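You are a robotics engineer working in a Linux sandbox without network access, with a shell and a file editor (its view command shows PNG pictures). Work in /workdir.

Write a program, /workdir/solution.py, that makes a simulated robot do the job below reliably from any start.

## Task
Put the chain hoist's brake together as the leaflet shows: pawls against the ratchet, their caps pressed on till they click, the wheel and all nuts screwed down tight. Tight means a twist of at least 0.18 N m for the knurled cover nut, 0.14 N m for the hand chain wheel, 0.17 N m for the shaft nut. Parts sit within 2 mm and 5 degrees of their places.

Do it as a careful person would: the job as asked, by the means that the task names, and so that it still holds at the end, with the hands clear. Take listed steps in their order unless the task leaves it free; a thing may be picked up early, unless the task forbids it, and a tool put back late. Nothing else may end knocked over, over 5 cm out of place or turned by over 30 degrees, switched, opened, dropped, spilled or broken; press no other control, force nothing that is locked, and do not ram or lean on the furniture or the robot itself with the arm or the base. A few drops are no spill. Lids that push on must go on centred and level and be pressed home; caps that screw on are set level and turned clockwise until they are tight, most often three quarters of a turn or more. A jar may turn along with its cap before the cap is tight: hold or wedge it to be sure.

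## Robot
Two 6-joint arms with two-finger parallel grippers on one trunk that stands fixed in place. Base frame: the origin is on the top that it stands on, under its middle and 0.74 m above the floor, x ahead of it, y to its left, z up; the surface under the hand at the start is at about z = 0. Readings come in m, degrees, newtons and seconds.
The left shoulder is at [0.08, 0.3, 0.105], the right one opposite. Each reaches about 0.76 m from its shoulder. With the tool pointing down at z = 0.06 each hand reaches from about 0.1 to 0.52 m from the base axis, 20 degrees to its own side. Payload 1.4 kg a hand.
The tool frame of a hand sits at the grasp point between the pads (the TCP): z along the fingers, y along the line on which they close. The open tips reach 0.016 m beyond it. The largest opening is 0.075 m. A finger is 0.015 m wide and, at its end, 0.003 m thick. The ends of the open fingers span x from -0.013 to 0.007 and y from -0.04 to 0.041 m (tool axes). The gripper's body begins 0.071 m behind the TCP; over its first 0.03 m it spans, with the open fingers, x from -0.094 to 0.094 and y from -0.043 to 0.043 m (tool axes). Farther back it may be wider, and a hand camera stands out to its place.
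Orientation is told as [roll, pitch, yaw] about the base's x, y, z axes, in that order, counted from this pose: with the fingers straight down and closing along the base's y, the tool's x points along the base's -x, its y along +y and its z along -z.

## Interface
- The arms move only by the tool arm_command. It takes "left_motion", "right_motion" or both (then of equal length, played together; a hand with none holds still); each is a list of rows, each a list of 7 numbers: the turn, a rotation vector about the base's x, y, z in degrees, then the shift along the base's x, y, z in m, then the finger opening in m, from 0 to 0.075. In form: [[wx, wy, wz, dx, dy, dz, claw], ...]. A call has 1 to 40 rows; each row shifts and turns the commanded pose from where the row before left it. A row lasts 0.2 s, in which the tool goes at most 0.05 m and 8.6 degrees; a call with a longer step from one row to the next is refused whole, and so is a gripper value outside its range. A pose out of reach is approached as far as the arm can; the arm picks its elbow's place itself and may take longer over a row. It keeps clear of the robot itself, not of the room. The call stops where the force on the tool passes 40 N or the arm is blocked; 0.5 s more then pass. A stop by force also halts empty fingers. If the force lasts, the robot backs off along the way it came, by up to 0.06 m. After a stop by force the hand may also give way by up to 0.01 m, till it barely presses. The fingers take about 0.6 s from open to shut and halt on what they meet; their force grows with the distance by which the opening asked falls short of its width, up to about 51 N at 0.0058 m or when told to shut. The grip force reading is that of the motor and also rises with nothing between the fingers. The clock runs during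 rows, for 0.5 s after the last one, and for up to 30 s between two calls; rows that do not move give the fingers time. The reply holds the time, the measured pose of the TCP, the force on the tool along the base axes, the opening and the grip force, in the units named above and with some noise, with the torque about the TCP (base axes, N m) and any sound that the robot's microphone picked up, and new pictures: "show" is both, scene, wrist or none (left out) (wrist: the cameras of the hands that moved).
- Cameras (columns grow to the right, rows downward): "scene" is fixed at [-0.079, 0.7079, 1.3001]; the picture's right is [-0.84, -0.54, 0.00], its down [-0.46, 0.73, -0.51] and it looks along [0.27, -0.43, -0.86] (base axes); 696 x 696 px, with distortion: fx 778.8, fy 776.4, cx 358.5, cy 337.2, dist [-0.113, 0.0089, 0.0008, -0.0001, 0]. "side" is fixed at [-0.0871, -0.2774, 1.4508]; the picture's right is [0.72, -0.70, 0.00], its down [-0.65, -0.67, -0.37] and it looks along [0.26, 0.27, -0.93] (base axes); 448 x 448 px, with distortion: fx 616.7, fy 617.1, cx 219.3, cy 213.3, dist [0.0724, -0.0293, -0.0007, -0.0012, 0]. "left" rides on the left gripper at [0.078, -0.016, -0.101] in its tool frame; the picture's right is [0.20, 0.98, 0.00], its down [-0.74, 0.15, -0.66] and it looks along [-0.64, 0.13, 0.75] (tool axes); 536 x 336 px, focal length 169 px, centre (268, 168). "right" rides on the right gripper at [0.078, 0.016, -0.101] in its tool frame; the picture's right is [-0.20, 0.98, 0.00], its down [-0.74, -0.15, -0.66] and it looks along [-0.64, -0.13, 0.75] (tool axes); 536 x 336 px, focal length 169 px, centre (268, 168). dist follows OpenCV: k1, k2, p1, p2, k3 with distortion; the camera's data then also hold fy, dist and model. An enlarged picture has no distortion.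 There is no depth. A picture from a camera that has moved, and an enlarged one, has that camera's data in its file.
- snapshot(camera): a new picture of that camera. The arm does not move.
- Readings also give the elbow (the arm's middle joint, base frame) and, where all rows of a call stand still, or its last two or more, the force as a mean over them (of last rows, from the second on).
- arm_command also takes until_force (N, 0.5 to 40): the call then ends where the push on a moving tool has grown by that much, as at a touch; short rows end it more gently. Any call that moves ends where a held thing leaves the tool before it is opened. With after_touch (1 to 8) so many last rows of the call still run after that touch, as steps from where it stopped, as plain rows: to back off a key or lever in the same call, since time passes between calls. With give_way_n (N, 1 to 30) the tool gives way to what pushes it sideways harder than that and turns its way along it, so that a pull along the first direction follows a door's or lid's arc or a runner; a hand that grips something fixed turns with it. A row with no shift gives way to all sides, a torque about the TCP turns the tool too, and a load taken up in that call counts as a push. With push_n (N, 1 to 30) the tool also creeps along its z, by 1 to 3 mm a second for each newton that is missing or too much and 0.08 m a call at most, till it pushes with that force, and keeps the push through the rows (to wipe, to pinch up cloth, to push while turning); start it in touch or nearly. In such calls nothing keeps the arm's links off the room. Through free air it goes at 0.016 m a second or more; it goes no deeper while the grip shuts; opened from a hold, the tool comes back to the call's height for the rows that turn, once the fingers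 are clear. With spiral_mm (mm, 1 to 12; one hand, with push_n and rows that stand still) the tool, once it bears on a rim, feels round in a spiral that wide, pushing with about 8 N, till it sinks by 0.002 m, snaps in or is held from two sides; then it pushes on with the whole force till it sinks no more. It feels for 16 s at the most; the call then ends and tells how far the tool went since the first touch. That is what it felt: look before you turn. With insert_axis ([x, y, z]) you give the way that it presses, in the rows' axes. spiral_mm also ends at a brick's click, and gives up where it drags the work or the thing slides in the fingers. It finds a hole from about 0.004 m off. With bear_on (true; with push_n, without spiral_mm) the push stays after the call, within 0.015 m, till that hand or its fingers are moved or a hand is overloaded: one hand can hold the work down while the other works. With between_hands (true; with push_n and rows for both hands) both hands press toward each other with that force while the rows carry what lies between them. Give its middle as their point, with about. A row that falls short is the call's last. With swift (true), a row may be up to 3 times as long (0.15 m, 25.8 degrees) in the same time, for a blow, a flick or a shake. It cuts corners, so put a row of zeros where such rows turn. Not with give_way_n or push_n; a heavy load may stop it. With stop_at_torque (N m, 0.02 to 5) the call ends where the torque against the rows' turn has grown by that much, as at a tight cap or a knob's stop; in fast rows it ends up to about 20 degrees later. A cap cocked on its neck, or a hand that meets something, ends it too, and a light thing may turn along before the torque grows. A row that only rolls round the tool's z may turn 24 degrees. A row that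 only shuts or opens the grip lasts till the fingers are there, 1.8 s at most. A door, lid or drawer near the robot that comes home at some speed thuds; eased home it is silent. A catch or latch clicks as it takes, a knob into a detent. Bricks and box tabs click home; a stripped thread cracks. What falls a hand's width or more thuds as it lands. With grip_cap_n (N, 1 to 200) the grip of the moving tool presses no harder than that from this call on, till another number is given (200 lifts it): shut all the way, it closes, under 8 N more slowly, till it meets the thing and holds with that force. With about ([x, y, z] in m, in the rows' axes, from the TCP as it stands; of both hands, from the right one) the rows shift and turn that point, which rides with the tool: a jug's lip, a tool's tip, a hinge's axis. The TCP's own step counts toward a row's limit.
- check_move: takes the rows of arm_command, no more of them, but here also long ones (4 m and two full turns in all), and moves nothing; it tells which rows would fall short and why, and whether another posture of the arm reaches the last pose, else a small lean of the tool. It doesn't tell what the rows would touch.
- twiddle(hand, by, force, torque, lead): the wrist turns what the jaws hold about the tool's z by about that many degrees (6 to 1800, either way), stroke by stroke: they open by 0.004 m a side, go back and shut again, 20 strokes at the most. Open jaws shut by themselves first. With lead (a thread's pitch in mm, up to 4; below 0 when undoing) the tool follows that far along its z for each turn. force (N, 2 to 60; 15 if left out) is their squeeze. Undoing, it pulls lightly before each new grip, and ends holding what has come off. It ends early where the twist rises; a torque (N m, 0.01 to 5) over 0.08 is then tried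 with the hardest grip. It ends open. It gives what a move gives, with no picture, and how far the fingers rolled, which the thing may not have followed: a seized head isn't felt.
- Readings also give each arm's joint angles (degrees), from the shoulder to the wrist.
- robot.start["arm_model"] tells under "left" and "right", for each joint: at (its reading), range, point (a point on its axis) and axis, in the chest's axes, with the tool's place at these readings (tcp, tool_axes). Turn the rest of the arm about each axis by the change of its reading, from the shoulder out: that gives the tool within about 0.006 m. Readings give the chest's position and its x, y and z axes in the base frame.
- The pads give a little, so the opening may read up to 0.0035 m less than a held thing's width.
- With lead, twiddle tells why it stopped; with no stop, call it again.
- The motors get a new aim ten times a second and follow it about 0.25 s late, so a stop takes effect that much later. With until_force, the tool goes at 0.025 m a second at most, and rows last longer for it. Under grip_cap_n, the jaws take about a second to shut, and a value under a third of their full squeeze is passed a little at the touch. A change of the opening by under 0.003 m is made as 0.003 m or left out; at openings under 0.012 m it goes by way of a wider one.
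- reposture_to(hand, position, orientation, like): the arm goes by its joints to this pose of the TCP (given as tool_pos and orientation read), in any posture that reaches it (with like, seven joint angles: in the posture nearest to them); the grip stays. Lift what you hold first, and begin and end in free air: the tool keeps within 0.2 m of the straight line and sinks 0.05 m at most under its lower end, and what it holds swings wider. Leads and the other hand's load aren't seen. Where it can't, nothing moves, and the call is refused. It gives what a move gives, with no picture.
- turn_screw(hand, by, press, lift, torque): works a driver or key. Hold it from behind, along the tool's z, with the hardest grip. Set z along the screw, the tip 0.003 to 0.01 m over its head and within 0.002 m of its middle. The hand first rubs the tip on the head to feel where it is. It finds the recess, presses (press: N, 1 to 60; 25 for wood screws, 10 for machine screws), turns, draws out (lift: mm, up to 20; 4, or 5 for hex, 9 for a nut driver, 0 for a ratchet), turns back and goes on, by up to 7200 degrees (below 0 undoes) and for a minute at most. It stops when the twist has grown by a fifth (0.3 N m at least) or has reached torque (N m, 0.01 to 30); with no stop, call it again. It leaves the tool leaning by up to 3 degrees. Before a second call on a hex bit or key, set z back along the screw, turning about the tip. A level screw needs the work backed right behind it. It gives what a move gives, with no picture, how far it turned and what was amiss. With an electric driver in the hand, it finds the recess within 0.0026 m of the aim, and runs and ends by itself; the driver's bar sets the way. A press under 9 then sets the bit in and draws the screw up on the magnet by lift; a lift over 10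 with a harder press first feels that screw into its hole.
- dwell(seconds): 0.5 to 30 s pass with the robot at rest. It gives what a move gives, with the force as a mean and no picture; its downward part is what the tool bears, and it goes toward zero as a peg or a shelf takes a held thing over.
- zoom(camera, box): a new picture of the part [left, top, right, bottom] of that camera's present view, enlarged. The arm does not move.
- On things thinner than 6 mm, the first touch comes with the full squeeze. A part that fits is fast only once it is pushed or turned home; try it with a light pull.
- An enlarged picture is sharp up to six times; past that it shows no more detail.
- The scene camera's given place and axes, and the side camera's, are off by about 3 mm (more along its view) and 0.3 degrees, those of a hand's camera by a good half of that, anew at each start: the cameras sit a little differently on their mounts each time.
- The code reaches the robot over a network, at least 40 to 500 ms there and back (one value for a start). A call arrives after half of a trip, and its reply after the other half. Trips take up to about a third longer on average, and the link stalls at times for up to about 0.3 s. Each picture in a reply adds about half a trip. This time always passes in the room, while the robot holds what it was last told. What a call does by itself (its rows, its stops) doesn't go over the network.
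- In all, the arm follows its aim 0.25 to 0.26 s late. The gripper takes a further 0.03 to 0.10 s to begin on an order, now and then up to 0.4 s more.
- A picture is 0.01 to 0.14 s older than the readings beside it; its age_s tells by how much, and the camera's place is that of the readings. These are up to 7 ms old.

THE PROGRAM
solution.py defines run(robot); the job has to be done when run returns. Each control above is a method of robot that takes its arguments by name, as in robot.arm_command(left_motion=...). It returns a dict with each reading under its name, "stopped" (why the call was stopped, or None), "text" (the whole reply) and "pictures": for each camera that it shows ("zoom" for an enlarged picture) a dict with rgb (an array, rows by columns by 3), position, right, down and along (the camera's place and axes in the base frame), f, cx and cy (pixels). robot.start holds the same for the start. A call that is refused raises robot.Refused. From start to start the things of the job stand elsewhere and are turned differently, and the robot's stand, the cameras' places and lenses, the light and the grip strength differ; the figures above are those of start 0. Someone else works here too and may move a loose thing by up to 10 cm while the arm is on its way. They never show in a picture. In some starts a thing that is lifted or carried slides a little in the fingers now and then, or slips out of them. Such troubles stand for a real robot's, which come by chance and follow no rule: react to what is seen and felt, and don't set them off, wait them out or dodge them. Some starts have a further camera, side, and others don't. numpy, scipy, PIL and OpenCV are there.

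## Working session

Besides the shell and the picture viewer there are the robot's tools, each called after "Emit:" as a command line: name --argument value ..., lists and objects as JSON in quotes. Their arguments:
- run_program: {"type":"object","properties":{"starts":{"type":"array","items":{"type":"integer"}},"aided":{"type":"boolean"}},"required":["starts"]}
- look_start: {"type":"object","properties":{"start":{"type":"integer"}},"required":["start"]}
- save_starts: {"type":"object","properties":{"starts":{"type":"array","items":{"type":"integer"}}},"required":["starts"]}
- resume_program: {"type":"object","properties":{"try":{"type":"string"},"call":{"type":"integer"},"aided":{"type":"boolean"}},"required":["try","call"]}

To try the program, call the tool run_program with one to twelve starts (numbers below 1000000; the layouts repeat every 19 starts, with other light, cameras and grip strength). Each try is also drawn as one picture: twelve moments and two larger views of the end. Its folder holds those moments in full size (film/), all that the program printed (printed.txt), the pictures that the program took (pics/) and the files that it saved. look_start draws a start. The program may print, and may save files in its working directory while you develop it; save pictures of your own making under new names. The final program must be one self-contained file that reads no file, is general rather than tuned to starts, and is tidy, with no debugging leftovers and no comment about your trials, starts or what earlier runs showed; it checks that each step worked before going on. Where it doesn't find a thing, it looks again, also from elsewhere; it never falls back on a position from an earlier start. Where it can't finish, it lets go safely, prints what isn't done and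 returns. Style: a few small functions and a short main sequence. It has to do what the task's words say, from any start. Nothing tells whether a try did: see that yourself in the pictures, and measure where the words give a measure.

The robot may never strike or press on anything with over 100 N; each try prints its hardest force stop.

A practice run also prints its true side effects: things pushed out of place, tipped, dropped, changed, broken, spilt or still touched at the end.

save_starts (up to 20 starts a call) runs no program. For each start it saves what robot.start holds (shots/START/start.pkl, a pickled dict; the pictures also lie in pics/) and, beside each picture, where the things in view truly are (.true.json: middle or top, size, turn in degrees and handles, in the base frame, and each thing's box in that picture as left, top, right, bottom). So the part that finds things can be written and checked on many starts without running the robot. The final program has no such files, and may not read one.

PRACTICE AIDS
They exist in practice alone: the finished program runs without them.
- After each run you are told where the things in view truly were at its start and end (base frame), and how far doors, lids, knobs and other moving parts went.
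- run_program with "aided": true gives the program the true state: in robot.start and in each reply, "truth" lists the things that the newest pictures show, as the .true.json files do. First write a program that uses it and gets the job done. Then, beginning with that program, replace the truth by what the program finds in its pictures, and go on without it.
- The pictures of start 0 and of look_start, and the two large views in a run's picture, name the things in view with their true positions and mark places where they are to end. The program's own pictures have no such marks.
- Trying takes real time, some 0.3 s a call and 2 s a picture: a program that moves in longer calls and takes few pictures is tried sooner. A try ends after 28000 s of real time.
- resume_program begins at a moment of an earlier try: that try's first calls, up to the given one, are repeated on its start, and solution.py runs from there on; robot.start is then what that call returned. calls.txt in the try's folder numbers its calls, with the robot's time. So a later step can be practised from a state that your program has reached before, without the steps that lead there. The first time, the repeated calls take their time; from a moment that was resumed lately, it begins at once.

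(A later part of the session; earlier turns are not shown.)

```bash
cd /workdir; cat src/i_main.py
```

```text
# ---------------------------------------------------------------- the job

@dataclass(eq=False)
class Step:
    """A part's seat on the plate, and heights above that seat: of its pin's tip, of where it comes to rest before
    it is pressed or screwed, down to which it hangs free round the pin, and from which it slides on by itself.
    A pawl is put on short by its swing."""
    kind: Kind
    skill: callable
    seat: np.ndarray
    clear: float
    rest: float = 0
    free: float = np.inf
    guided: float = 0
    pitch: float = 0
    swing: float = 0

    @property
    def rise(self):
        return self.clear + 11

    @property
    def sweeps(self):
        return (120, 90) if self.pitch else (0,)

    def goal(self, bench):
        return bench.hoist @ shift(z=PLATE) @ self.seat


BRAKE = [Step(HUB, slide_on, shift(), 72),
         Step(DISC, slide_on, shift(z=6), 66, free=15),
         Step(BUSH, slide_on, shift(z=9), 63, free=12),
         Step(RATCHET, slide_on, shift(z=9), 63, free=10),
         Step(DISC, slide_on, shift(z=15), 57, free=6)]
PAWLS = [Step(PAWL, engage_pawl, turn("z", side) @ shift(STUD, 0, 8) @ turn("z", 86), 15.5, swing=5.5)
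         for side in (0, 180)]
CAPS = [Step(CAP, press_cap, shift(side * STUD, 0, 16), 7.5, rest=2) for side in (1, -1)]
DRIVE = [Step(WHEEL, screw_on, shift(z=19), 53, rest=12, guided=45, pitch=4),
         Step(WASHER, slide_on, shift(z=59), 13),
         Step(SHAFT_NUT, screw_on, shift(z=63), 9, rest=8.5, pitch=1.4),
         Step(GUARD, slide_on, shift(z=62) @ turn("z", 90), 11),
         *(Step(COVER_NUT, screw_on, shift(0, side * POST, 79), 8, rest=8, pitch=1.3) for side in (1, -1))]
STEPS = BRAKE + PAWLS + CAPS + DRIVE


def sits_right(bench, carry, step, arm=None):
    offset = bench.find_on_pin(carry, 0, [5, 5, 5, .5, .5, .7] if step.swing else [1, 1, 8, .5, .5, 2], arm)
    if offset is None or offset[2, 3] > 1.9:
        return False
    return not step.swing or abs(yaw_of(offset) - step.swing + 0.3) < 2.5


def check_seat(bench, carry, step, arm=None):
    """Makes sure that a part that has been let go sits in its place, if need be by a look from elsewhere."""
    part = carry.part
    if not (sits_right(bench, carry, step, arm) or sits_right(bench, carry, step)):
        raise Trouble(f"the {step.kind.name} does not sit right")
    part.pose = turned_like(carry.goal, part.pose)
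    part.fitted, bench.carry = True, None
    trace("DONE", None, None, bench, step)


def empty_hand(bench):
    """Leaves a held part on its pin if it is on it, else on the table."""
    carry, step = bench.carry, bench.step
    on_pin = norm(carry.pose[:2, 3] - step.goal(bench)[:2, 3]) < 12 and carry.height < step.clear - 1
    if carry.held and not on_pin:
        set_aside(bench, carry)
    else:
        let_go(carry)


def recover(bench, step):
    """Finds the part again after a mishap, and gives it if it is on its pin."""
    carry, seat = bench.carry, step.goal(bench)[:2, 3]
    if carry is None:
        return None
    empty_hand(bench)
    if norm(carry.goal[:2, 3] - seat) < 1 and norm(carry.part.pose[:2, 3] - seat) < 45:
        for height, doubt in ((step.rest, 2), (step.clear / 2, step.clear / 3)):
            if bench.find_on_pin(carry, height, [4, 4, 20, 1.5, 1.5, doubt]) is not None:
                return carry.part
    find_again(bench, carry.part)
    return None


def fit_part(bench, step):
    bench.step = step
    on_pin = recover(bench, step)
    if not bench.all_of(step.kind):
        bench.parts.append(Part(step.kind, bench.hoist))
        find_again(bench, bench.parts[-1])
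    carry = grip_on_pin(bench, step, on_pin) if on_pin else fetch(bench, step)
    step.skill(bench, carry, step)
    check_seat(bench, carry, step, carry.arm)
    return carry


def persist(tries, action, bench, *details):
    """Does something, and tries again after a mishap."""
    while True:
        try:
            return action(bench, *details)
        except (Trouble, bench.robot.Refused) as trouble:
            trace(f"TROUBLE {trouble}", None, None, bench, *details)
            tries -= 6 if isinstance(trouble, Lost) else 1
            if tries <= 0:
                raise
            print(f"Mishap: {trouble}.")


def check_again(bench, carry, step):
    """Puts a fitted part right if later work has moved it."""
    carry.part.fitted, bench.carry = False, carry
    try:
        check_seat(bench, carry, step)
    except Trouble as trouble:
        trace(f"TROUBLE {trouble}", None, None, bench, step)
        return persist(12, fit_part, bench, step)
    return carry


def clear_hands(bench):
    try:
        if bench.carry:
            empty_hand(bench)
        bench.make_way()
    except (Trouble, bench.robot.Refused) as trouble:
        print(f"The hands are not clear: {trouble}.")


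def run(robot):
    bench, done = Bench(robot), {}
    try:
        persist(2, survey, bench)
        for step in BRAKE + PAWLS + CAPS:
            done[step] = persist(12, fit_part, bench, step)
        for step in PAWLS:
            done[step] = check_again(bench, done.pop(step), step)
        for step in DRIVE:
            done[step] = persist(12, fit_part, bench, step)
    except (Trouble, robot.Refused) as trouble:
        print(f"Stopped: {trouble}. Not done: {', '.join(step.kind.name for step in STEPS if step not in done)}.")
    clear_hands(bench)
```

```bash
cd /workdir; cat src/h_skills.py
```

```text
# ---------------------------------------------------------------- handling

def shut(carry):
    carry.arm.jaws(0)
    if not carry.held:
        raise Trouble(f"the {carry.part.kind.name} is not between the fingers")


def grip(bench, carry, on_pin=False):
    """Closes the hand on a part that lies about or sits on its pin."""
    def locate(doubt):
        if on_pin:
            bench.gauge(arm, screens=part.screens(1))
        else:
            bench.sight(arm, part, doubt)

    arm, part, kind = carry.arm, carry.part, carry.part.kind
    bench.carry = carry
    bench.bad_grips.append((arm, part.pose @ carry.grasp))
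    bench.travel(arm, arm.highest(part.pose @ carry.grasp, 50), kind.width + 30)
    locate(7)
    above = shift(z=np.ptp(kind.bounds(part.pose)[:, 2]) - kind.tips + 4)
    arm.move(arm.highest(above @ part.pose @ carry.grasp, 8), opening=kind.width + 2 * MARGIN)
    arm.settle(above @ part.pose @ carry.grasp, 2)
    locate(1.5)
    arm.settle(above @ part.pose @ carry.grasp, 1.2)
    arm.move(part.pose @ carry.grasp, pace=4)
    shut(carry)
    carry.grasp = inv(part.pose) @ arm.tool
    carry.grasp = carry.grasp @ shift(y=inv(carry.grasp)[1, 3])
    trace("grip", arm)


def take(bench, carry):
    grip(bench, carry)
    carry.arm.move(carry.arm.highest(carry.arm.aim(), 30), pace=12)
    bench.check_grasp(carry)
    bench.bad_grips.clear()


def release(carry):
    """Takes the strain off the arm, so that it does not spring, and opens the hand a little."""
    arm = carry.arm
    if carry.held:
        arm.move(carry.tool(max(carry.height, -0.5), carry.yaw), pace=4)
    if arm.opening == 0:
        carry.part.pose = levelled(carry.pose)
    arm.jaws(max(arm.width, carry.part.kind.width + MARGIN))


def let_go(carry):
    release(carry)
    carry.arm.move(carry.arm.highest(carry.arm.tool, 40), pace=15)


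def creep(carry, floor, free=np.inf):
    """Goes down with a light push till the part bears or is at the floor. Above free, it is kept centred."""
    arm, height = carry.arm, carry.height
    while carry.held:
        wanted = max(height - (10 if height > free + 10 else 3.5), floor - 2)
        if height > free:
            arm.trim(0.4)
            arm.move(carry.tool(wanted), pace=4)
        else:
            arm.move(shift(z=wanted - (inv(carry.goal) @ arm.aim() @ inv(carry.grasp))[2, 3]) @ arm.aim(), pace=1.8)
        trace(f"creep {(inv(carry.goal) @ carry.pose)[:3, 3]} {arm.reply[arm.side + '_contact_force']}")
        if carry.height > height - 1 or wanted <= floor - 2:
            return carry.height
        height = carry.height
    raise Trouble(f"the {carry.part.kind.name} came out of the hand")


def put_down(bench, carry):
    """Sets a held part on the table."""
    bench.travel(carry.arm, carry.arm.highest(carry.tool(0), 25))
    creep(carry, -8, 6)
    let_go(carry)
    carry.part.pose[2, 3], carry.part.astray = 0, False
    bench.carry = None


def pull(bench, carry):
    """Pulls a part over the table with the fingertips."""
    arm, part, way = carry.arm, carry.part, shift(*(carry.goal - carry.part.pose)[:3, 3])
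    bench.carry = carry
    bench.travel(arm, arm.highest(part.pose @ carry.grasp, 50), OPEN)
    bench.sight(arm, part, 7)
    arm.jaws(carry.opening)
    arm.settle(shift(z=part.kind.height) @ part.pose @ carry.grasp, 1.5)
    arm.move(shift(z=-1) @ part.pose @ carry.grasp, pace=6)
    arm.move(way @ arm.aim(), pace=8)
    arm.move(arm.highest(shift(*-0.1 * way[:2, 3]) @ arm.aim(), 40), pace=10)
    part.pose = way @ part.pose
    trace("pulled", arm)
    find_again(bench, part)


def set_aside(bench, carry):
    """Lets a held part go close above a free place on the table."""
    kind, solids = carry.part.kind, bench.solids(carry.part)
    carry.goal = landing(carry.arm, kind, carry.grasp, free_spots(kind, solids, carry.pose, 60), solids)[1]
    bench.travel(carry.arm, carry.arm.highest(carry.tool(0), 25))
    carry.arm.settle(carry.tool(0), 1.5)
    let_go(carry)


def fetch(bench, step):
    """Brings a part for a step to above its seat, by way of the table where one grip will not do."""
    def best(planner, *details, limit=np.inf):
        parts = bench.all_of(step.kind)
        ways = [way for part in parts for way in planner(bench.arms, part, bench.solids(part), *details)]
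        return bench.first_allowed(way for way in best_first(ways) if way.cost < limit)

    for _ in range(6):
        if carry := best(carries, step.goal(bench), step.rise, step.sweeps, limit=9):
            trace(f"FETCH {step.kind.name} {carry.arm.side} {carry.cost:.1f} tilt {180 - lean_of(carry.grasp):.0f} sweep {carry.sweep}")
            take(bench, carry)
            bench.travel(carry.arm, carry.arm.highest(carry.tool(step.clear), 11))
            return carry
        if carry := best(relays, step.goal(bench), step.rise, step.sweeps):
            trace(f"RELAY {step.kind.name} {carry.arm.side} {carry.cost:.1f} {carry.goal[:2, 3]}")
            take(bench, carry)
            put_down(bench, carry)
        elif carry := best(turnovers):
            trace(f"TURNOVER {step.kind.name} {carry.arm.side} {carry.cost:.1f} {lean_of(carry.part.pose):.0f} to {lean_of(carry.goal):.0f} {carry.goal[:3, 3]}")
            take(bench, carry)
            set_aside(bench, carry)
            find_again(bench, carry.part)
        elif carry := best(topples) or best(pulls):
            trace(f"PULL {step.kind.name} {carry.arm.side} {carry.cost:.1f} {carry.goal[:2, 3]}")
            pull(bench, carry)
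        else:
            break
    bench.bad_grips.clear()
    for part in bench.all_of(step.kind):
        find_again(bench, part)
    raise Trouble(f"there is no way to grip the {step.kind.name}")


def grip_on_pin(bench, step, part):
    """Takes hold again of a part that is on its pin."""
    for _ in range(2):
        ways = carries(bench.arms, part, bench.solids(part), step.goal(bench), step.rise, step.sweeps)
        ways = [way for way in ways if step.swing or abs(yaw_of(inv(way.goal) @ part.pose)) < 30]
        if carry := bench.first_allowed(ways):
            trace(f"REGRIP {step.kind.name} {carry.arm.side} {carry.cost:.1f} tilt {180 - lean_of(carry.grasp):.0f}")
            grip(bench, carry, on_pin=True)
            bench.check_grasp(carry)
            return carry
        bench.bad_grips.clear()
    raise Trouble(f"there is no way to grip the {step.kind.name} on its pin")


def regrip(carry, height, yaw):
    """Opens the hand and closes it again at another height and turn."""
    arm = carry.arm
    arm.jaws(carry.part.kind.width + 14)
    arm.follow(carry.tool(height, np.linspace(carry.yaw, yaw, 13)[1:]))
    if norm(difference(arm.aim(), arm.tool)[3:]) > 1.5:
        arm.trim(0.8)
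        arm.move(carry.tool(height, yaw))
    shut(carry)


def align(bench, carry, height, bias):
    """Centres the held part over its seat by pictures. Its distance from the camera is the least sure, and is
    taken as greater by the bias."""
    arm = carry.arm
    bench.check_grasp(carry)
    for hand in bench.arms:
        hand.heard = ""
    ray = apply(inv(carry.pose), arm.camera()[:3, 3])[:2]
    carry.grasp = shift(*bias * ray / norm(ray)) @ carry.grasp
    for _ in range(4):
        arm.settle(carry.tool(height), 1)
        before = carry.pose
        bench.gauge(arm, screens=Part(carry.part.kind, levelled(before)).screens(1))
        if norm(difference(before, carry.pose)[3:]) < 0.6:
            break
    trace(f"aligned {untwist(inv(carry.goal) @ carry.pose)}", arm)


def let_slide(bench, carry, step):
    """Lets a part that binds on its pin find its own way down, takes it again, and gives its new height."""
    height = carry.height
    release(carry)
    for guess in (step.rest, height):
        offset = bench.find_on_pin(carry, guess, [2, 2, 12, .5, .5, 3], carry.arm)
        if offset is not None:
            regrip(carry, offset[2, 3], yaw_of(offset))
            return carry.height
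    raise Trouble(f"the {step.kind.name} binds on its pin")


def feel_round(carry, width):
    """Feels for the hole in a spiral. Gives the height down to which the part was pushed, and whether it sank in."""
    sank, height = not carry.arm.bear_down(8, spiral_mm=width), carry.height
    trace(f"spiral {untwist(inv(carry.goal) @ carry.pose)}", carry.arm)
    if not sank:
        carry.arm.relax()
        trace(f"relaxed {untwist(inv(carry.goal) @ carry.pose)}", carry.arm)
    return height, sank


def sink(bench, carry, step, width):
    """Takes a part down as far as it goes, and gives that height. On a rim, the hand feels round for the hole."""
    for _ in range(4):
        height, sank = creep(carry, step.rest, step.free), False
        if height > max(step.rest + 2, step.guided):
            height, sank = feel_round(carry, width)
        elif height > step.rest + 2:
            height = let_slide(bench, carry, step)
        if height < step.rest + 2 or not (sank and carry.centred):
            break
    return height


def lower(bench, carry, step, bias=0):
    """Lowers a part over its pin to where it comes to rest."""
    for width in (3.5, 4.5, 3, 6):
        if carry.height > step.clear:
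            align(bench, carry, step.clear + 3, bias)
        if sink(bench, carry, step, width) < step.rest + 2 and carry.centred:
            return
        withdraw(carry, step)
    raise Trouble(f"the {step.kind.name} does not go over its pin")


def withdraw(carry, step):
    """Lifts the part off its pin, or from beside it."""
    arm = carry.arm
    if carry.centred:
        arm.move(carry.tool(carry.height + 1, carry.yaw), pace=4)
    arm.move(arm.highest(arm.aim(), step.clear + 10 - carry.height), pace=8)
    arm.command = arm.reading


# ---------------------------------------------------------------- the ways of fitting a part

def slide_on(bench, carry, step):
    lower(bench, carry, step)
    let_go(carry)


def engage_pawl(bench, carry, step):
    """Puts a pawl on clear of the teeth and swings it against them."""
    lower(bench, carry, step)
    arm = carry.arm
    arm.move(carry.tool(-0.5, carry.yaw), pace=4)
    bench.measure_grasp(carry)
    for _ in range(3):
        if abs(step.swing - carry.yaw) > 0.4:
            arm.move(arm.aim() @ inv(carry.grasp) @ turn("z", step.swing - carry.yaw) @ carry.grasp, swing=2)
    trace(f"swung {untwist(inv(carry.goal) @ carry.pose)}")
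    let_go(carry)


def press_cap(bench, carry, step):
    """Sets a cap on its stud and presses it ever harder till it clicks."""
    lower(bench, carry, step)
    for force in (12, 20, 30, 30):
        if carry.held and not bench.clicked:
            carry.arm.bear_down(force, 1.6)
            trace(f"pressed {force} {untwist(inv(carry.goal) @ carry.pose)} {carry.arm.heard}", carry.arm)
    carry.arm.relax()
    let_go(carry)
    if not bench.clicked:
        raise Trouble("the pawl cap does not click")


def stroke(carry, height, pitch, start, torque, swing):
    """Turns the part clockwise along its thread, and tells whether it ran free."""
    yaws = np.linspace(start, -carry.sweep, 13)[1:]
    free = carry.arm.follow(carry.tool(height + pitch * (yaws - start) / 360, yaws), stop_at_torque=torque, swing=swing)
    trace(f"stroke {free} {untwist(inv(carry.goal) @ carry.pose)} {carry.arm.reply[carry.arm.side + '_torque']}", carry.arm)
    return free


def is_caught(carry):
    """Tries with a light pull whether the part is on its thread."""
    arm, before, start = carry.arm, carry.height, carry.arm.tool
    arm.move(shift(z=7) @ start, pace=2)
    trace(f"pulled {before:.1f} {carry.height - before:.1f} {arm.reply[arm.side + '_contact_force']}", arm)
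    caught = carry.height < before + 3.2 and carry.held
    if caught:
        arm.move(start)
    return caught


def start_thread(bench, carry, step):
    """Sets a part on its thread and turns it till it has caught."""
    if carry.height < step.rest + 2 and is_caught(carry):
        return
    for bias in (0, 0, 1, -1, 2, -2):
        if carry.height < step.clear + 5:
            withdraw(carry, step)
        carry.arm.follow(carry.tool(carry.height, np.linspace(carry.yaw, 0, 9)))
        lower(bench, carry, step, bias)
        if not carry.arm.can_reach(carry.tool(step.rest + 8, np.array([0, -carry.sweep])), -1).all():
            break
        stroke(carry, min(carry.height, step.rest) - 1.5, step.pitch, carry.yaw, 0.3, 5)
        if is_caught(carry):
            return
    withdraw(carry, step)
    raise Trouble(f"the {step.kind.name} does not catch on its thread")


def screw_on(bench, carry, step):
    """Screws a part down, stroke by stroke, till it has twice withstood more than the twist that is asked for."""
    height = min(carry.height, step.rest - step.pitch * carry.sweep / 360)
    start_thread(bench, carry, step)
    free = True
    for _ in range(50):
        start = min(0, (carry.yaw - 10) % 60 - 50)
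        regrip(carry, height, start)
        stopped, free = not free, stroke(carry, height, step.pitch, start, *((0.25, 6) if free else (0.35, 1.5)))
        if stopped and not free and carry.yaw > start - 15:
            let_go(carry)
            return
        height = max(0, height + step.pitch * (carry.yaw - start) / 360)
    raise Trouble(f"the {step.kind.name} does not get tight")
```

```bash
cd /workdir; cat src/f_bench.py; cat src/e_seek.py
```

```text
# ---------------------------------------------------------------- the bench and what the robot knows of it

class Bench:
    def __init__(self, robot):
        self.robot = robot
        self.arms = [Arm(robot, side) for side in ("left", "right")]
        self.parts, self.bad_grips, self.cameras, self.first_views = [], [], {}, {}
        self.busy, self.step, self.carry = list(self.arms), None, None

    def all_of(self, kind):
        return [part for part in self.parts if part.kind is kind and not part.fitted]

    @property
    def hoist(self):
        return self.all_of(HOIST)[0].pose

    @property
    def clicked(self):
        return any(sound in arm.heard for arm in self.arms for sound in ("snap", "click"))

    def solids(self, without=None):
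        return ROBOT + [solid for part in self.parts if part is not without for solid in part.solids()]

    def make_way(self, arm=None):
        """Parks all arms but this one."""
        for other in [other for other in self.busy if other is not arm]:
            parked = shift(90, 640 * other.outward, 140) @ turn("z", 85 * other.outward) @ turn("y", -12) @ DOWN
            self.drive(other, parked, OPEN)
            self.busy.remove(other)

    def travel(self, arm, tool, opening=None):
        self.make_way(arm)
        self.busy = [arm]
        self.drive(arm, tool, opening)

    def drive(self, arm, tool, opening):
        """Takes the tool to a pose round all that is known."""
        balls = hand_balls(arm.width if opening is None else max(arm.width, opening))
        held = self.carry.part if self.carry and self.carry.arm is arm and self.carry.held else None
        if held:
            balls = np.vstack([balls, load_balls(held.kind, self.carry.grasp)])
        path = plan_path(arm, arm.motors_for(tool), balls, self.solids(held), held is not None)
        if not arm.run(path, opening=opening):
            raise Trouble(f"the {arm.side} arm was stopped on its way: {arm.reply['stopped']}")
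        arm.command = arm.reading

    def first_allowed(self, options):
        """The first of the carries whose grip has not failed before and is clear of the robot itself, or None."""
        for carry in options:
            tool = carry.part.pose @ carry.grasp
            if not any(arm is carry.arm and norm(difference(bad, tool)) < 12 for arm, bad in self.bad_grips):
                self.make_way(carry.arm)
                if carry.arm.is_allowed(shift(*-10 * tool[:2, 3] / norm(tool[:2, 3])) @ tool):
                    return carry
                self.bad_grips.append((carry.arm, tool))
        return None

    def gauge(self, arm, doubt=0.0, screens=()):
        """Corrects the arm's errors from a picture of the hoist. The parts on it have play, so they only guide."""
        middle = self.hoist @ shift(z=PLATE + 35)
        view = arm.look(middle[:3, 3], 85 + 60 * doubt)
        view.screens += screens
        fitted = [part for part in self.parts if part.fitted]
        frame = [solid.placed(inv(middle) @ self.hoist) for solid in MECHANISM]
        model = frame + [solid.placed(inv(middle) @ part.pose) for part in fitted for solid in part.kind.model]
        if doubt:
            found = best_fit(model, view, middle, doubt * np.array([3, 3, 3, 10, 10, 10]), pivot=arm.tool)
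        else:
            found = fit(model, view, middle, [1, 1, 1, 3, 3, 3])
        trace("gauge", arm, view, model, found, middle)
        if found.score < 0.3:
            return False
        view.screens += [planes for part in fitted for planes in part.screens(0.8)]
        exact = fit(frame, view, found.pose, [.1, .1, .1, .8, .8, .3], FINE)
        trace("exact", arm, view, frame, exact, found.pose)
        found.pose = exact.pose
        arm.learn(view, found, middle, [.1, .1, .1, .15, .15, .15])
        return True

    def calibrate(self, arm):
        """Looks at the hoist from three sides."""
        x, y, _ = self.hoist[:3, 3] - arm.foot[:3, 3]
        doubt = 1
        for side, tilt, height, back in ((0, 30, 230, 90), (40, 22, 210, 70), (-40, 22, 210, 70)):
            tools = (self.hoist @ turn("z", np.degrees(np.arctan2(y, x)) - yaw_of(self.hoist) + side)
                     @ shift(-back - np.arange(0, 200, 10), 0, height) @ turn("y", -tilt) @ DOWN)
            for tool in tools[arm.can_reach(tools)][:1]:
                self.travel(arm, tool, OPEN)
                if self.gauge(arm, doubt):
                    doubt = 0.25
        if doubt == 1:
            raise Trouble(f"the {arm.side} hand's camera does not recognise the hoist")

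    def approach(self, part, pose):
        """Takes a hand to where its camera has a free view of a part in a pose, and gives its arm, or None."""
        middle = apply(pose, np.array([0, 0, part.kind.height / 2]))
        solids = [*self.solids(part), rod(part.kind.radius, 0, middle[2], *middle[:2])]
        for arm, tool in viewpoints(self.arms, middle, min(part.kind.radius, 30), solids)[:1]:
            self.travel(arm, tool, OPEN)
            return arm
        return None

    def close_view(self, arm, part, guess, doubt):
        view = arm.look(apply(guess, np.array([0, 0, part.kind.height / 2])), 0.8 * part.kind.radius + 6 + 2.2 * doubt)
        view.screens += [s.planes + [0, 0, 0, 0.3] for s in self.solids(part) if s.top > part.kind.lowest(guess) + 1]
        return view

    def examine(self, arm, part, guess, spread):
        """Fits a part's model to a close picture of where it is thought to be."""
        view = self.close_view(arm, part, guess, max(spread[3:]))
        found = part_fit(part.kind, view, guess, spread)
        trace("held" if arm.opening == 0 else "sight", arm, view, part.kind.model, found, guess)
        return view, found

    def inspect(self, part):
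        """Looks at a part that has gone astray from one side after another, till two looks agree on how it lies."""
        kind, axes = part.kind, []
        for doubt in (10, 5, 5, 5):
            if not (arm := self.approach(part, part.pose)):
                return False
            view = self.close_view(arm, part, part.pose, doubt + 2)
            found = fallen_fit(kind, view, part.pose, doubt, self.solids(part))
            trace("inspect", arm, view, kind.model, found, part.pose, float(lean_of(found.pose)))
            if found.score < 0.4:
                return False
            part.pose = shift(z=max(0, -kind.lowest(found.pose))) @ found.pose
            axes.append(apply(part.pose, np.array([(0, 0, -10), (0, 0, 20)])))
            if any(norm(axis - axes[-1], axis=1).max() < 6 for axis in axes[:-1]):
                return True
        return False

    def sight(self, arm, part, doubt):
        """Finds a lying part near where it is thought to be. From one on a known level, the hand learns its height."""
        lean = 3 if part.astray else 0.5
        view, found = self.examine(arm, part, part.pose, [lean, lean, 1 + doubt, doubt, doubt, min(doubt, 2)])
        if found.score < 0.4:
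            raise Trouble(f"the {part.kind.name} is not where it was")
        pose = found.pose
        if not part.astray:
            arm.learn(view, found, shift(z=part.pose[2, 3] - pose[2, 3]) @ levelled(pose), [.5, .5, 1e3, 1e3, 1e3, .3])
            pose, eye = arm.camera() @ inv(view.pose) @ pose, arm.camera()[:3, 3]
            pose = shift(*(part.pose[2, 3] - pose[2, 3]) / (pose[2, 3] - eye[2]) * (pose[:3, 3] - eye)) @ levelled(pose)
        part.pose = turned_like(pose, part.pose) if part.kind.round else pose

    def measure_grasp(self, carry):
        """Measures how the part lies in the hand, and tells whether it was seen there."""
        for spread in ([3, 3, 5, 2, 2, 2], [12, 12, 12, 4, 4, 4]):
            found = self.examine(carry.arm, carry.part, carry.pose, spread)[1]
            if found.score > 0.4:
                pose = turned_like(found.pose, carry.pose) if carry.part.kind.round else found.pose
                carry.grasp = inv(pose) @ carry.arm.tool
                return True
        return False

    def check_grasp(self, carry):
        if not (carry.held and self.measure_grasp(carry)):
            raise Trouble(f"the {carry.part.kind.name} is not well in the hand")

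    def find_on_pin(self, carry, height, spread, arm=None):
        """Looks for a part that has been let go over its seat, with this arm as it stands or else from a new side.
        Gives the part's pose counted from the seat, or None."""
        part, goal = carry.part, carry.goal
        part.pose = turned_like(goal @ shift(z=height), part.pose)
        if not (arm := arm or self.approach(part, part.pose)):
            return None
        self.gauge(arm, screens=part.screens(1))
        found = self.examine(arm, part, part.pose, spread)[1]
        offset = inv(goal) @ found.pose
        trace(f"SEAT {found.score:.2f} {untwist(offset)}")
        if found.score < 0.4 or offset[2, 3] < -1.8 or norm(offset[:2, 3]) > 6:
            return None
        part.pose = goal @ shift(z=max(0, offset[2, 3])) @ turn("z", yaw_of(offset))
        return offset


def trace(*details):
    pass


# ---------------------------------------------------------------- seeking things in a whole picture

class Overview:
    """A camera's whole picture. Things are first sought in it by colour, then checked in enlargements."""

    def __init__(self, robot, camera, picture, pose, screens):
        self.robot, self.camera, self.view = robot, camera, View(picture, pose)
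        pixels = np.stack(np.meshgrid(*(np.arange(2, n, 4) for n in self.view.size)), -1)
        rays = np.insert((pixels - self.view.lens[:2, 2]) / self.view.lens.diagonal()[:2], 2, 1, -1)
        rays = rays.reshape(-1, 3) @ self.view.pose[:3, :3].T
        self.ground = self.view.pose[:3, 3] + rays * self.view.pose[2, 3] / (-rays[:, 2:]).clip(0.1)
        self.open = np.zeros(pixels.shape[:2], bool)
        self.open[1:-1, 1:-1] = True
        self.cover(screens)

    def cover(self, screens):
        for planes in screens:
            self.open[self.open] = ~hidden(self.ground[self.open.ravel()], self.view.pose[:3, 3], planes)
        self.view.screens += screens

    def changes(self, earlier, kind, places):
        """The places at which a part could lie that was not in an earlier picture, or was covered in it."""
        ratio = np.log((self.view.image + 25) / (earlier.view.image + 25))
        changed = np.abs(ratio - np.median(ratio, (0, 1))).max(2) > 0.1
        pixels = self.view.pixels(apply(places, kind.body[0]))
        return places[(lookup(changed, pixels) | ~lookup(earlier.open, pixels / 4 - 0.5)).mean(1) > 0.4]

    def colour(self, model, view, poses):
        """How much the model's faces have their tints, and its surroundings have not, for many poses."""
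        scores = []
        for solid in model:
            if solid.tint:
                image, middle = view.resemblance(solid.tint), solid.face.mean(0)
                away = solid.face - middle
                around = middle + away * (1.5 + 6 / norm(away, axis=1, keepdims=True)) - [0, 0, min(middle[2], 13) / 2]
                inner, outer = apply(poses, solid.face), apply(poses, around)
                seen = lookup(self.open, self.view.pixels(inner) / 4 - 0.5)[..., None]
                match = (seen * lookup(image, view.pixels(inner))).sum(1) / (0.7 * seen.sum(1) + 0.3 * len(away))
                scores.append((match - 0.6 * lookup(image, view.pixels(outer)).mean(1)).max(1))
        return np.mean(scores, 0)

    def candidates(self, kind, places):
        """Poses at which a thing looks likely, best first."""
        poses, scores, corner = [], [], np.array([(0, 0, 0), (kind.radius * (kind.radius > 60), 0, 0)])
        for yaw in kind.turns:
            turned = places @ turn("z", yaw)
            colour = self.colour(kind.model, self.view, turned)
            best = np.argsort(-colour)[:len(turned) // 40 + 1]
            poses.append(turned[best])
            scores.append(0.7 * colour[best] + likeness(kind.model, self.view, turned[best], 1.5))
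        poses, scores = np.concatenate(poses), np.concatenate(scores)
        while scores.max() > 0.15:
            pose = poses[scores.argmax()]
            yield pose
            scores[norm(apply(poses, corner) - apply(pose, corner), axis=2).max(1) < 12 + kind.radius / 4] = 0

    def find(self, kind, places, among=None):
        """The best fit of a thing that stands near one of the places, or has fallen there among these solids."""
        best, step = Fit(None), spacing(kind) + 1
        spread = [.1, .1, np.diff(kind.turns).min() / 1.5 if kind.radius > 60 else 120, step, step, .5]
        middle = np.mean([solid.face.mean(0) for solid in kind.model if solid.tint], 0)
        for pose in itertools.islice(self.candidates(kind, places), 5 if len(places) else 0):
            view = enlarge(self.robot, self.camera, self.view, apply(pose, middle), 1.2 * kind.radius + 10)
            if among:
                found = fallen_fit(kind, view, pose, step, among)
            else:
                found = best_fit(kind.model, view, pose, spread)
                if kind.radius < 60:
                    found = max(found, turned_fit(kind.model, view, found.pose, spread))
                found.pose = shift(z=-found.pose[2, 3]) @ levelled(found.pose)
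                found.score *= np.clip(0.4 + 2 * self.colour(kind.model, view, found.pose[None])[0], 0.3, 1)
            trace("found", None, view, kind.model, found, pose, kind.name, self.camera)
            best = max(best, found)
            if best.score > sure(kind):
                break
        return best


def spacing(kind):
    return np.clip(kind.radius / 8, 3, 10)


def sure(kind):
    """The score from which a thing counts as found. Small things have more look-alikes."""
    return 0.33 if isinstance(kind, Fixture) else 0.53
```

```bash
cd /workdir; cat src/e_plan.py
```

```text
# ---------------------------------------------------------------- planning

TILTS = np.r_[-40:1:10, 5:46:5]
MARGIN = 6
FINGERTIPS = (turn("x", [[0], [-25], [25]]) @ turn("y", np.arange(-40, 1, 10)) @ DOWN @ shift(*-TIP)).reshape(-1, 4, 4)
FEET = (300, -300)
ROBOT = [rod(50, 0, 60, -5), rod(22, 0, 900, -55), *(rod(40, 0, 160, 60, y) for y in FEET)]
KEEP_OUT = [rod(48, 0, 93, -8), rod(42, 0, 900, -62), *(rod(52, 0, 160, 60, y) for y in FEET),
            *(Prism(hull(rectangle(33, 117, 60, y), rectangle(44, 90, 60, y)), 0, 62) for y in FEET)]


def finger_balls():
    """Balls (x, y, z, radius) that fill one finger whose pad lies at y = 0."""
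    balls = []
    for z in (13.5, 10, 6, 2, -3, -8, -14, -21, -28, -36, -45, -55, -66, -77):
        front = np.interp(-z, [-15, 62, 63], [-6, -72, -72])
        radius = np.interp(-z, [-15, 12, 62], [1.5, 3.8, 13])
        count = int((6 - front - 2 * radius) / (1.5 * radius + 1.5)) + 2
        balls += [(x, radius, z, radius) for x in np.linspace(front + radius, 6.5 - radius, count)]
    return np.array(balls)


def body_balls():
    rail = [(x, y, -86, 14) for x in np.linspace(-82, -2, 5) for y in np.linspace(-33, 33, 4)]
    guides = [(x, y, -70, 9) for x in (-88, -76) for y in (-36, -18, 0, 18, 36)]
    motor = [(-44, 0, z, 36) for z in (-125, -150, -175)]
    bracket = [(x, 0, -128 + (x + 12) * 0.15, 16) for x in np.linspace(-12, 70, 6)]
    return np.array(rail + guides + motor + bracket + [(88, y, -111, 20) for y in (-14, 14)], float)


FINGER_BALLS, BODY_BALLS = finger_balls(), body_balls()
FOREARM_BALLS = np.linspace([0, 0, 30], [FOREARM[0], 0, FOREARM[1]], 6)
WRIST_BALLS = np.array([(0, 0, -WRIST / 2), (0, 0, -WRIST), (35, 0, -WRIST)])


def hand_balls(opening):
    finger = FINGER_BALLS + [0, opening / 2, 0, 0]
    return np.vstack([finger, finger * [1, -1, 1, 1], BODY_BALLS])


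def load_balls(kind, grasp):
    """Balls along the lower edges of a held part, in the tool's frame."""
    points = np.vstack([np.insert(s.rim[::3], 2, s.bottom + 2, 1) for s in kind.room])
    return np.insert(apply(inv(grasp), np.vstack([points, [0, 0, 2]])), 3, 2, 1)


def clearance(centres, radii, solids, enough=30):
    """The least gap between the solids and a set of balls, for each of many such sets."""
    points, radii = centres.reshape(-1, 3), np.broadcast_to(radii, centres.shape[:-1]).ravel()
    gaps = np.full(len(points), float(enough))
    low, (x, y) = points[:, 2] - radii - enough, points[:, :2].T.copy()
    for solid in solids:
        near = np.flatnonzero((low < solid.top) & (np.abs(x - solid.middle[0]) < solid.radius + enough + radii))
        near = near[np.abs(y[near] - solid.middle[1]) < solid.radius + enough + radii[near]]
        gaps[near] = np.minimum(gaps[near], solid.distance(points[near]) - radii[near])
    return gaps.reshape(centres.shape[:-1]).min(-1)


def link_balls(frames):
    return np.concatenate([apply(frames[1], FOREARM_BALLS), apply(frames[2], WRIST_BALLS)], 1)


def self_clearance(arm, motors, balls):
    """By how much the arm stays out of the room that the robot keeps round itself, going by its readings."""
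    frames = [arm.foot @ frame for frame in chain(motors)]
    centres = apply(frames[-1], balls[:, :3])
    off_upper_arm = apply(inv(frames[0]), centres)
    off_upper_arm[..., 2] -= off_upper_arm[..., 2].clip(-60, UPPER_ARM)
    return np.min([(norm(off_upper_arm, axis=-1) - balls[:, 3] - 36).min(-1),
                   clearance(centres, balls[:, 3], KEEP_OUT, 40),
                   clearance(link_balls(frames), 40, KEEP_OUT[:2], 40)], 0)


def grasp_poses(kind):
    """The tool's poses in the part's frame, by tilt and side, with the pads centred on the part at its grip level."""
    hands = turn("y", -TILTS) @ DOWN
    x, _, z = np.moveaxis(apply(hands, PAD), -1, 0)
    touching = np.where(z < z.min(1, keepdims=True) + kind.level - kind.tips, x, np.nan)
    hands = shift(-(np.nanmin(touching, 1) + np.nanmax(touching, 1)) / 2, 0, kind.tips - z.min(1)) @ hands
    return turn("z", kind.yaws) @ shift(kind.offsets) @ hands[:, None]


def awkwardness(arm, tools, rise, opening, solids):
    """A cost for going straight down from rise above to each tool pose; infinite where that cannot be done."""
    motors = arm.motors_for(tools)
    room = np.minimum(leeway(motors), leeway(arm.motors_for(shift(z=rise) @ tools)))
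    cost, reached = np.full(room.shape, np.inf), room > 2
    if reached.any():
        balls = hand_balls(opening)
        centres = apply(tools[reached], balls[:, :3])
        gap = clearance(centres, balls[:, 3] + (balls[:, 2] < -5) * 1.5, [*solids, arm.neighbour], 10)
        heights = centres[..., 2] - balls[:, 3]
        gap = np.minimum(gap, heights[:, balls[:, 2] < -50].min(1) - 4) * (heights.min(1) > -0.5)
        body = self_clearance(arm, motors[reached], balls) + 8
        strain = 8 / room[reached] + np.abs(motors[reached, 4:]).sum(1) / 200 + (35 - body).clip(0) / 10
        strain += (90 - motors[reached, 2]).clip(0) / 50
        cost[reached] = np.where(np.minimum(gap, body) > 0, 4 / (gap.clip(0) + 1) + strain, np.inf)
    return cost


def picking(arm, kind, pose, solids):
    """The cost of each grasp of a lying part. The fingertips may touch what it lies on."""
    tools = shift(z=max(0, 2.5 - kind.tips)) @ pose @ grasp_poses(kind)
    costs = awkwardness(arm, tools, 30, min(OPEN, kind.width + 2 * MARGIN), solids)
    return costs + np.square((TILTS[:, None] - 22) / 15) + (TILTS[:, None] > 40) + np.abs(kind.offsets) / 5


@dataclass
class Carry:
    """An arm with a part, the tool's pose in the part's frame, the pose in which the part is let go, how far the
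    hand can turn it there, and how far the fingers are apart if they only pull it."""
    cost: float
    arm: Arm
    part: Part
    grasp: np.ndarray
    goal: np.ndarray
    sweep: int = 0
    opening: float = 0

    @property
    def pose(self):
        return self.arm.tool @ inv(self.grasp)

    @property
    def height(self):
        return self.pose[2, 3] - self.goal[2, 3]

    @property
    def centred(self):
        return norm(self.pose[:2, 3] - self.goal[:2, 3]) < 8

    @property
    def yaw(self):
        return yaw_of(inv(self.goal) @ self.pose)

    @property
    def held(self):
        return -4 < self.arm.width - self.part.kind.width < 3.5 and self.arm.opening == 0 and self.arm.squeeze > 10

    def tool(self, height, yaw=0):
        """The tool's pose with the part above its goal and turned."""
        return shift(z=height) @ self.goal @ turn("z", yaw) @ self.grasp


def best_first(ways):
    return sorted((way for way in ways if np.isfinite(way.cost)), key=lambda way: way.cost)


def carries(arms, part, solids, goal, rise=30, sweeps=(0,)):
    """The ways to take a part to a goal in one grip, best first.

    The part comes down on the goal from rise above it, and can there be turned clockwise by one of the sweeps.
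    """
    kind = part.kind
    grasps = grasp_poses(kind)
    goals = goal @ turn("z", np.arange(0, 360, kind.period or 10))
    ends = shift(z=max(0, 0.5 - kind.tips)) @ goals[:, None, None] @ (grasps if kind.period else grasps[:, :1])
    opening, found = kind.width + (3 if any(sweeps) else 1) * MARGIN, []
    for arm in arms:
        taking, landing = picking(arm, kind, part.pose, solids), awkwardness(arm, ends, rise, opening, solids)
        turning = awkwardness(arm, ends, 20, opening, solids) if any(sweeps) else landing
        for sweep in sweeps:
            placing = np.max([landing, *(np.roll(turning, k, 0) for k in range(sweep // 10 + 1))], 0)
            costs = taking + placing.min(0) + (sweeps[0] - sweep) / 10
            for tilt, yaw in np.argwhere(np.isfinite(costs)):
                like = yaw if kind.period else 0
                end = goals[placing[:, tilt, like].argmin()] @ turn("z", kind.yaws[like] - kind.yaws[yaw])
                found.append(Carry(costs[tilt, yaw], arm, part, grasps[tilt, yaw], end, sweep))
    return best_first(found)


def free_spots(kind, solids, near, count):
    """Poses on the table with room round a part, most of them near a given pose."""
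    spots = shift(*random.uniform((200, -420), (480, 420), (600, 2)).T) @ turn("z", random.uniform(0, 360, 600))
    spots = spots[clearance(apply(spots, kind.footprint), 0, solids, 40) > 35]
    return spots[np.argsort(norm(spots[:, :2, 3] - near[:2, 3], axis=1) * random.random(len(spots)))[:count]]


def relays(arms, part, solids, goal, rise, sweeps):
    """Carries to free places on the table from which the goal is easy to reach, best first."""
    found = []
    for spot in free_spots(part.kind, solids, goal, 80):
        for onward in carries(arms, Part(part.kind, spot), solids, goal, rise, sweeps)[:1]:
            for carry in carries(arms, part, solids, spot):
                carry.cost += onward.cost + norm(spot[:3, 3] - part.pose[:3, 3]) / 300
                found.append(carry)
    return best_first(found)


def landing(arm, kind, grasp, spots, solids):
    """The cost and the pose for letting a part go over one of the spots, as low and as upright as may be."""
    drops, ends = np.array([[1], [10], [20]]), turn("y", np.arange(-70, 56, 5)) @ DOWN @ inv(grasp)
    ends = ends[lean_of(ends).argsort()[:8]]
    goals = spots[:, None, None] @ shift(z=drops - kind.lowest(ends)) @ ends
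    falls_back = lean_of(ends) > (105 if kind.height > 10 else 82)
    costs = awkwardness(arm, goals @ grasp, 25, kind.width + MARGIN, solids)
    costs += lean_of(ends) / 3 + 15 * falls_back + drops / 5
    return costs.min(), goals.reshape(-1, 4, 4)[costs.argmin()]


def turnovers(arms, part, solids):
    """Ways to grip a part that leans or lies on its side or back and to let it go more upright, best first."""
    kind, place, found = part.kind, part.kind.place(part.pose), []
    x, y, z = (part.pose @ turn("z", kind.yaws if kind.period else np.arange(0, 360, 10)))[:, :3, 1].T
    if lean_of(part.pose) < 10 or np.abs(z).min() > 0.45:
        return found
    middle = (inv(place) @ part.pose @ shift(z=kind.height / 2))[2, 3]
    yaws = np.unique(np.degrees(np.arctan2(-x, y))[np.abs(z) < np.abs(z).min() + 0.15].round(-1))
    tools = place @ grasp_poses(replace(kind, yaws=yaws, level=middle + 2, tips=max(1, middle - 5), offsets=0))
    spots = free_spots(kind, solids, place, 30)
    for arm in arms:
        taking = awkwardness(arm, tools, 30, min(OPEN, kind.width + 2 * MARGIN), solids)
        for tilt, yaw in [(t, k) for t, row in enumerate(taking) for k in row.argsort()[:2] if np.isfinite(row[k])]:
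            grasp = inv(part.pose) @ tools[tilt, yaw]
            cost, goal = landing(arm, kind, grasp, spots, solids)
            found.append(Carry(taking[tilt, yaw] + cost, arm, part, grasp, goal))
    return best_first(found)


def viewpoints(arms, middle, radius, solids):
    """Arms and tool poses for a close look from a new side at what lies round a point, clearest first."""
    tools = shift(*middle) @ turn("z", np.arange(0, 360, 20)[:, None, None]) @ turn("y", [[-5], [-20], [-35]]) @ DOWN
    tools, found = (shift(z=np.array([55, 90, 140])) @ tools).reshape(-1, 4, 4), []
    ring = np.insert(circle(radius, *middle[:2], corners=12), 2, middle[2], 1)
    screens = [solid.planes for solid in solids if solid.top > middle[2]]
    for arm in arms:
        former = arm.camera()[:3, 3]
        for cost, tool in zip(awkwardness(arm, shift(z=-15) @ tools, 15, OPEN, solids), tools):
            if np.isfinite(cost):
                eye = (tool @ arm.mount)[:3, 3]
                covered = np.any([hidden(ring, eye, planes) for planes in screens], 0).mean()
                cost += 10 * covered + norm(eye - middle) / 40 + max(0, 110 - norm(eye - former)) / 15
                found.append((cost + 1.5 * random.random(), arm, tool))
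    return [view[1:] for view in sorted(found, key=lambda view: view[0])]


def poking(arm, part, tools, way, opening, solids):
    """The best of these tool poses for moving a part along a way with the fingertips."""
    tools = tools.reshape(-1, 4, 4)
    near = solids + part.solids() if part.kind.hole < 10 or opening else solids
    costs = awkwardness(arm, tools, 30, opening, near) + awkwardness(arm, way @ tools, 30, opening, solids)
    return Carry(costs.min(), arm, part, inv(part.pose) @ tools[costs.argmin()], way @ part.pose, opening=opening)


def topples(arms, part, solids):
    """Ways to tip a flat part that stands on its edge onto its underside with a rising push, best first."""
    if abs(lean_of(part.pose) - 90) > 30 or part.kind.height > 10:
        return []
    behind = shift(*(part.pose @ shift(3, 3, 22))[:2, 3], part.kind.bounds(part.pose)[:, 2].max() - 13)
    tools = behind @ turn("z", np.arange(0, 360, 20)[:, None]) @ FINGERTIPS
    return best_first(poking(arm, part, tools, shift(*-27 * part.pose[:2, 2], 14), 0, solids) for arm in arms)


def pulls(arms, part, solids):
    """Ways to pull a part to where it can be gripped, with the fingertips behind it or in its hole, best first."""
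    kind, place, found = part.kind, part.kind.place(part.pose), []
    points = kind.bounds(part.pose)
    points[:, 2] = points[:, 2].clip(place[2, 3] + 3)
    room = min(8, clearance(points[None], 0, solids)[0] - 1)
    hands = shift(z=min(7, kind.height / 2)) @ FINGERTIPS
    for yaw, length in itertools.product(range(0, 360, 15), (60, 100)):
        ways = turn("z", yaw) @ shift(-np.linspace(length / 4, length, 4)) @ turn("z", -yaw)
        if clearance(apply(ways, points), 0, solids).min() < room:
            continue
        ahead, aside, _ = apply(inv(place @ turn("z", yaw)), points).T
        behind = ahead[np.abs(aside) < kind.width / 4 + 5].max() + np.array([[8], [16], [24]])
        hooks = [(place @ turn("z", yaw) @ shift(behind) @ hands, kind.width / 2)]
        if kind.hole > 10:
            inside = shift(*(part.pose - place)[:3, 3]) @ place @ turn("z", np.arange(0, 360, 30)[:, None])
            hooks.append((inside @ shift(-3) @ hands, 0))
        onward = min(picking(arm, kind, ways[-2] @ levelled(part.pose), solids).min() for arm in arms)
        for arm, (tools, opening) in itertools.product(arms, hooks):
            found.append(poking(arm, part, tools, ways[-1], opening, solids))
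            found[-1].cost += onward
    return best_first(found)


def path_gaps(arm, path, balls, solids):
    frames = arm.frames(path)
    centres = apply(frames[-1], balls[:, :3])
    return np.min([clearance(centres, balls[:, 3], solids), clearance(link_balls(frames), 52, solids),
                   (centres[..., 2] - balls[:, 3]).min(1) - 20, self_clearance(arm, path, balls) + 5 - arm.caution], 0)


def plan_path(arm, goal, balls, solids, laden):
    """Joint readings that lead to the goal by a short way with room to spare. A load is kept low, and the elbow
    does not swing far back."""
    ends, solids, room = np.array([arm.motors, goal]), [*solids, arm.neighbour], 18 if laden else 28
    end_gaps = path_gaps(arm, ends, balls, solids)
    lowest = np.minimum(LOWEST + [2, 48, 2, 2, 2, 2], ends.min(0) - [0, 5, 0, 0, 0, 0]).clip(LOWEST + 2)

    def rated(knots):
        corners = [ends[0], *np.clip(knots, lowest, HIGHEST - 2), ends[1]]
        legs = [np.linspace(a, b, int(np.abs(b - a).max() / 2.5) + 2)[1:] for a, b in zip(corners, corners[1:])]
        path = np.vstack([ends[:1], *legs])
        tools = chain(path)[-1]
        steps = norm(np.diff(tools[:, :3, 3], axis=0), axis=1) + 3 * norm(np.diff(path, axis=0), axis=1)
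        travelled = np.cumsum(steps)
        wanted = np.minimum(end_gaps[0] - 1 + 0.25 * travelled, end_gaps[1] - 1 + 0.25 * (travelled[-1] - travelled))
        lack = (wanted.clip(None, room) - path_gaps(arm, path[1:], balls, solids)).clip(0)
        toll = 1 + tools[1:, 2, 3] / (100 if laden else 400) + lack * (1 if laden else 0.5)
        return steps @ toll + 30 * lack.max(), lack.max(), knots, path[1:]

    straight = ends[0] + np.outer([0.15, 0.5, 0.85], ends[1] - ends[0])
    best = rated(straight)
    for attempt in range(400):
        if best[1] < 1 and (attempt > 250 if laden else attempt == 0 or attempt > 70):
            break
        if attempt < 6:
            knots = straight - [0, 7 * (attempt + 1), 0, 0, 0, 0]
        else:
            jolts = random.normal(size=(3, 6)) * random.choice([2, 5, 5 + attempt / 15])
            knots = best[2] + jolts * (random.random((3, 6)) < 0.4)
        best = min(best, rated(knots), key=lambda rating: rating[0])
    if best[1] > 10:
        raise Trouble(f"there is no free path for the {arm.side} arm")
    return best[3]
```

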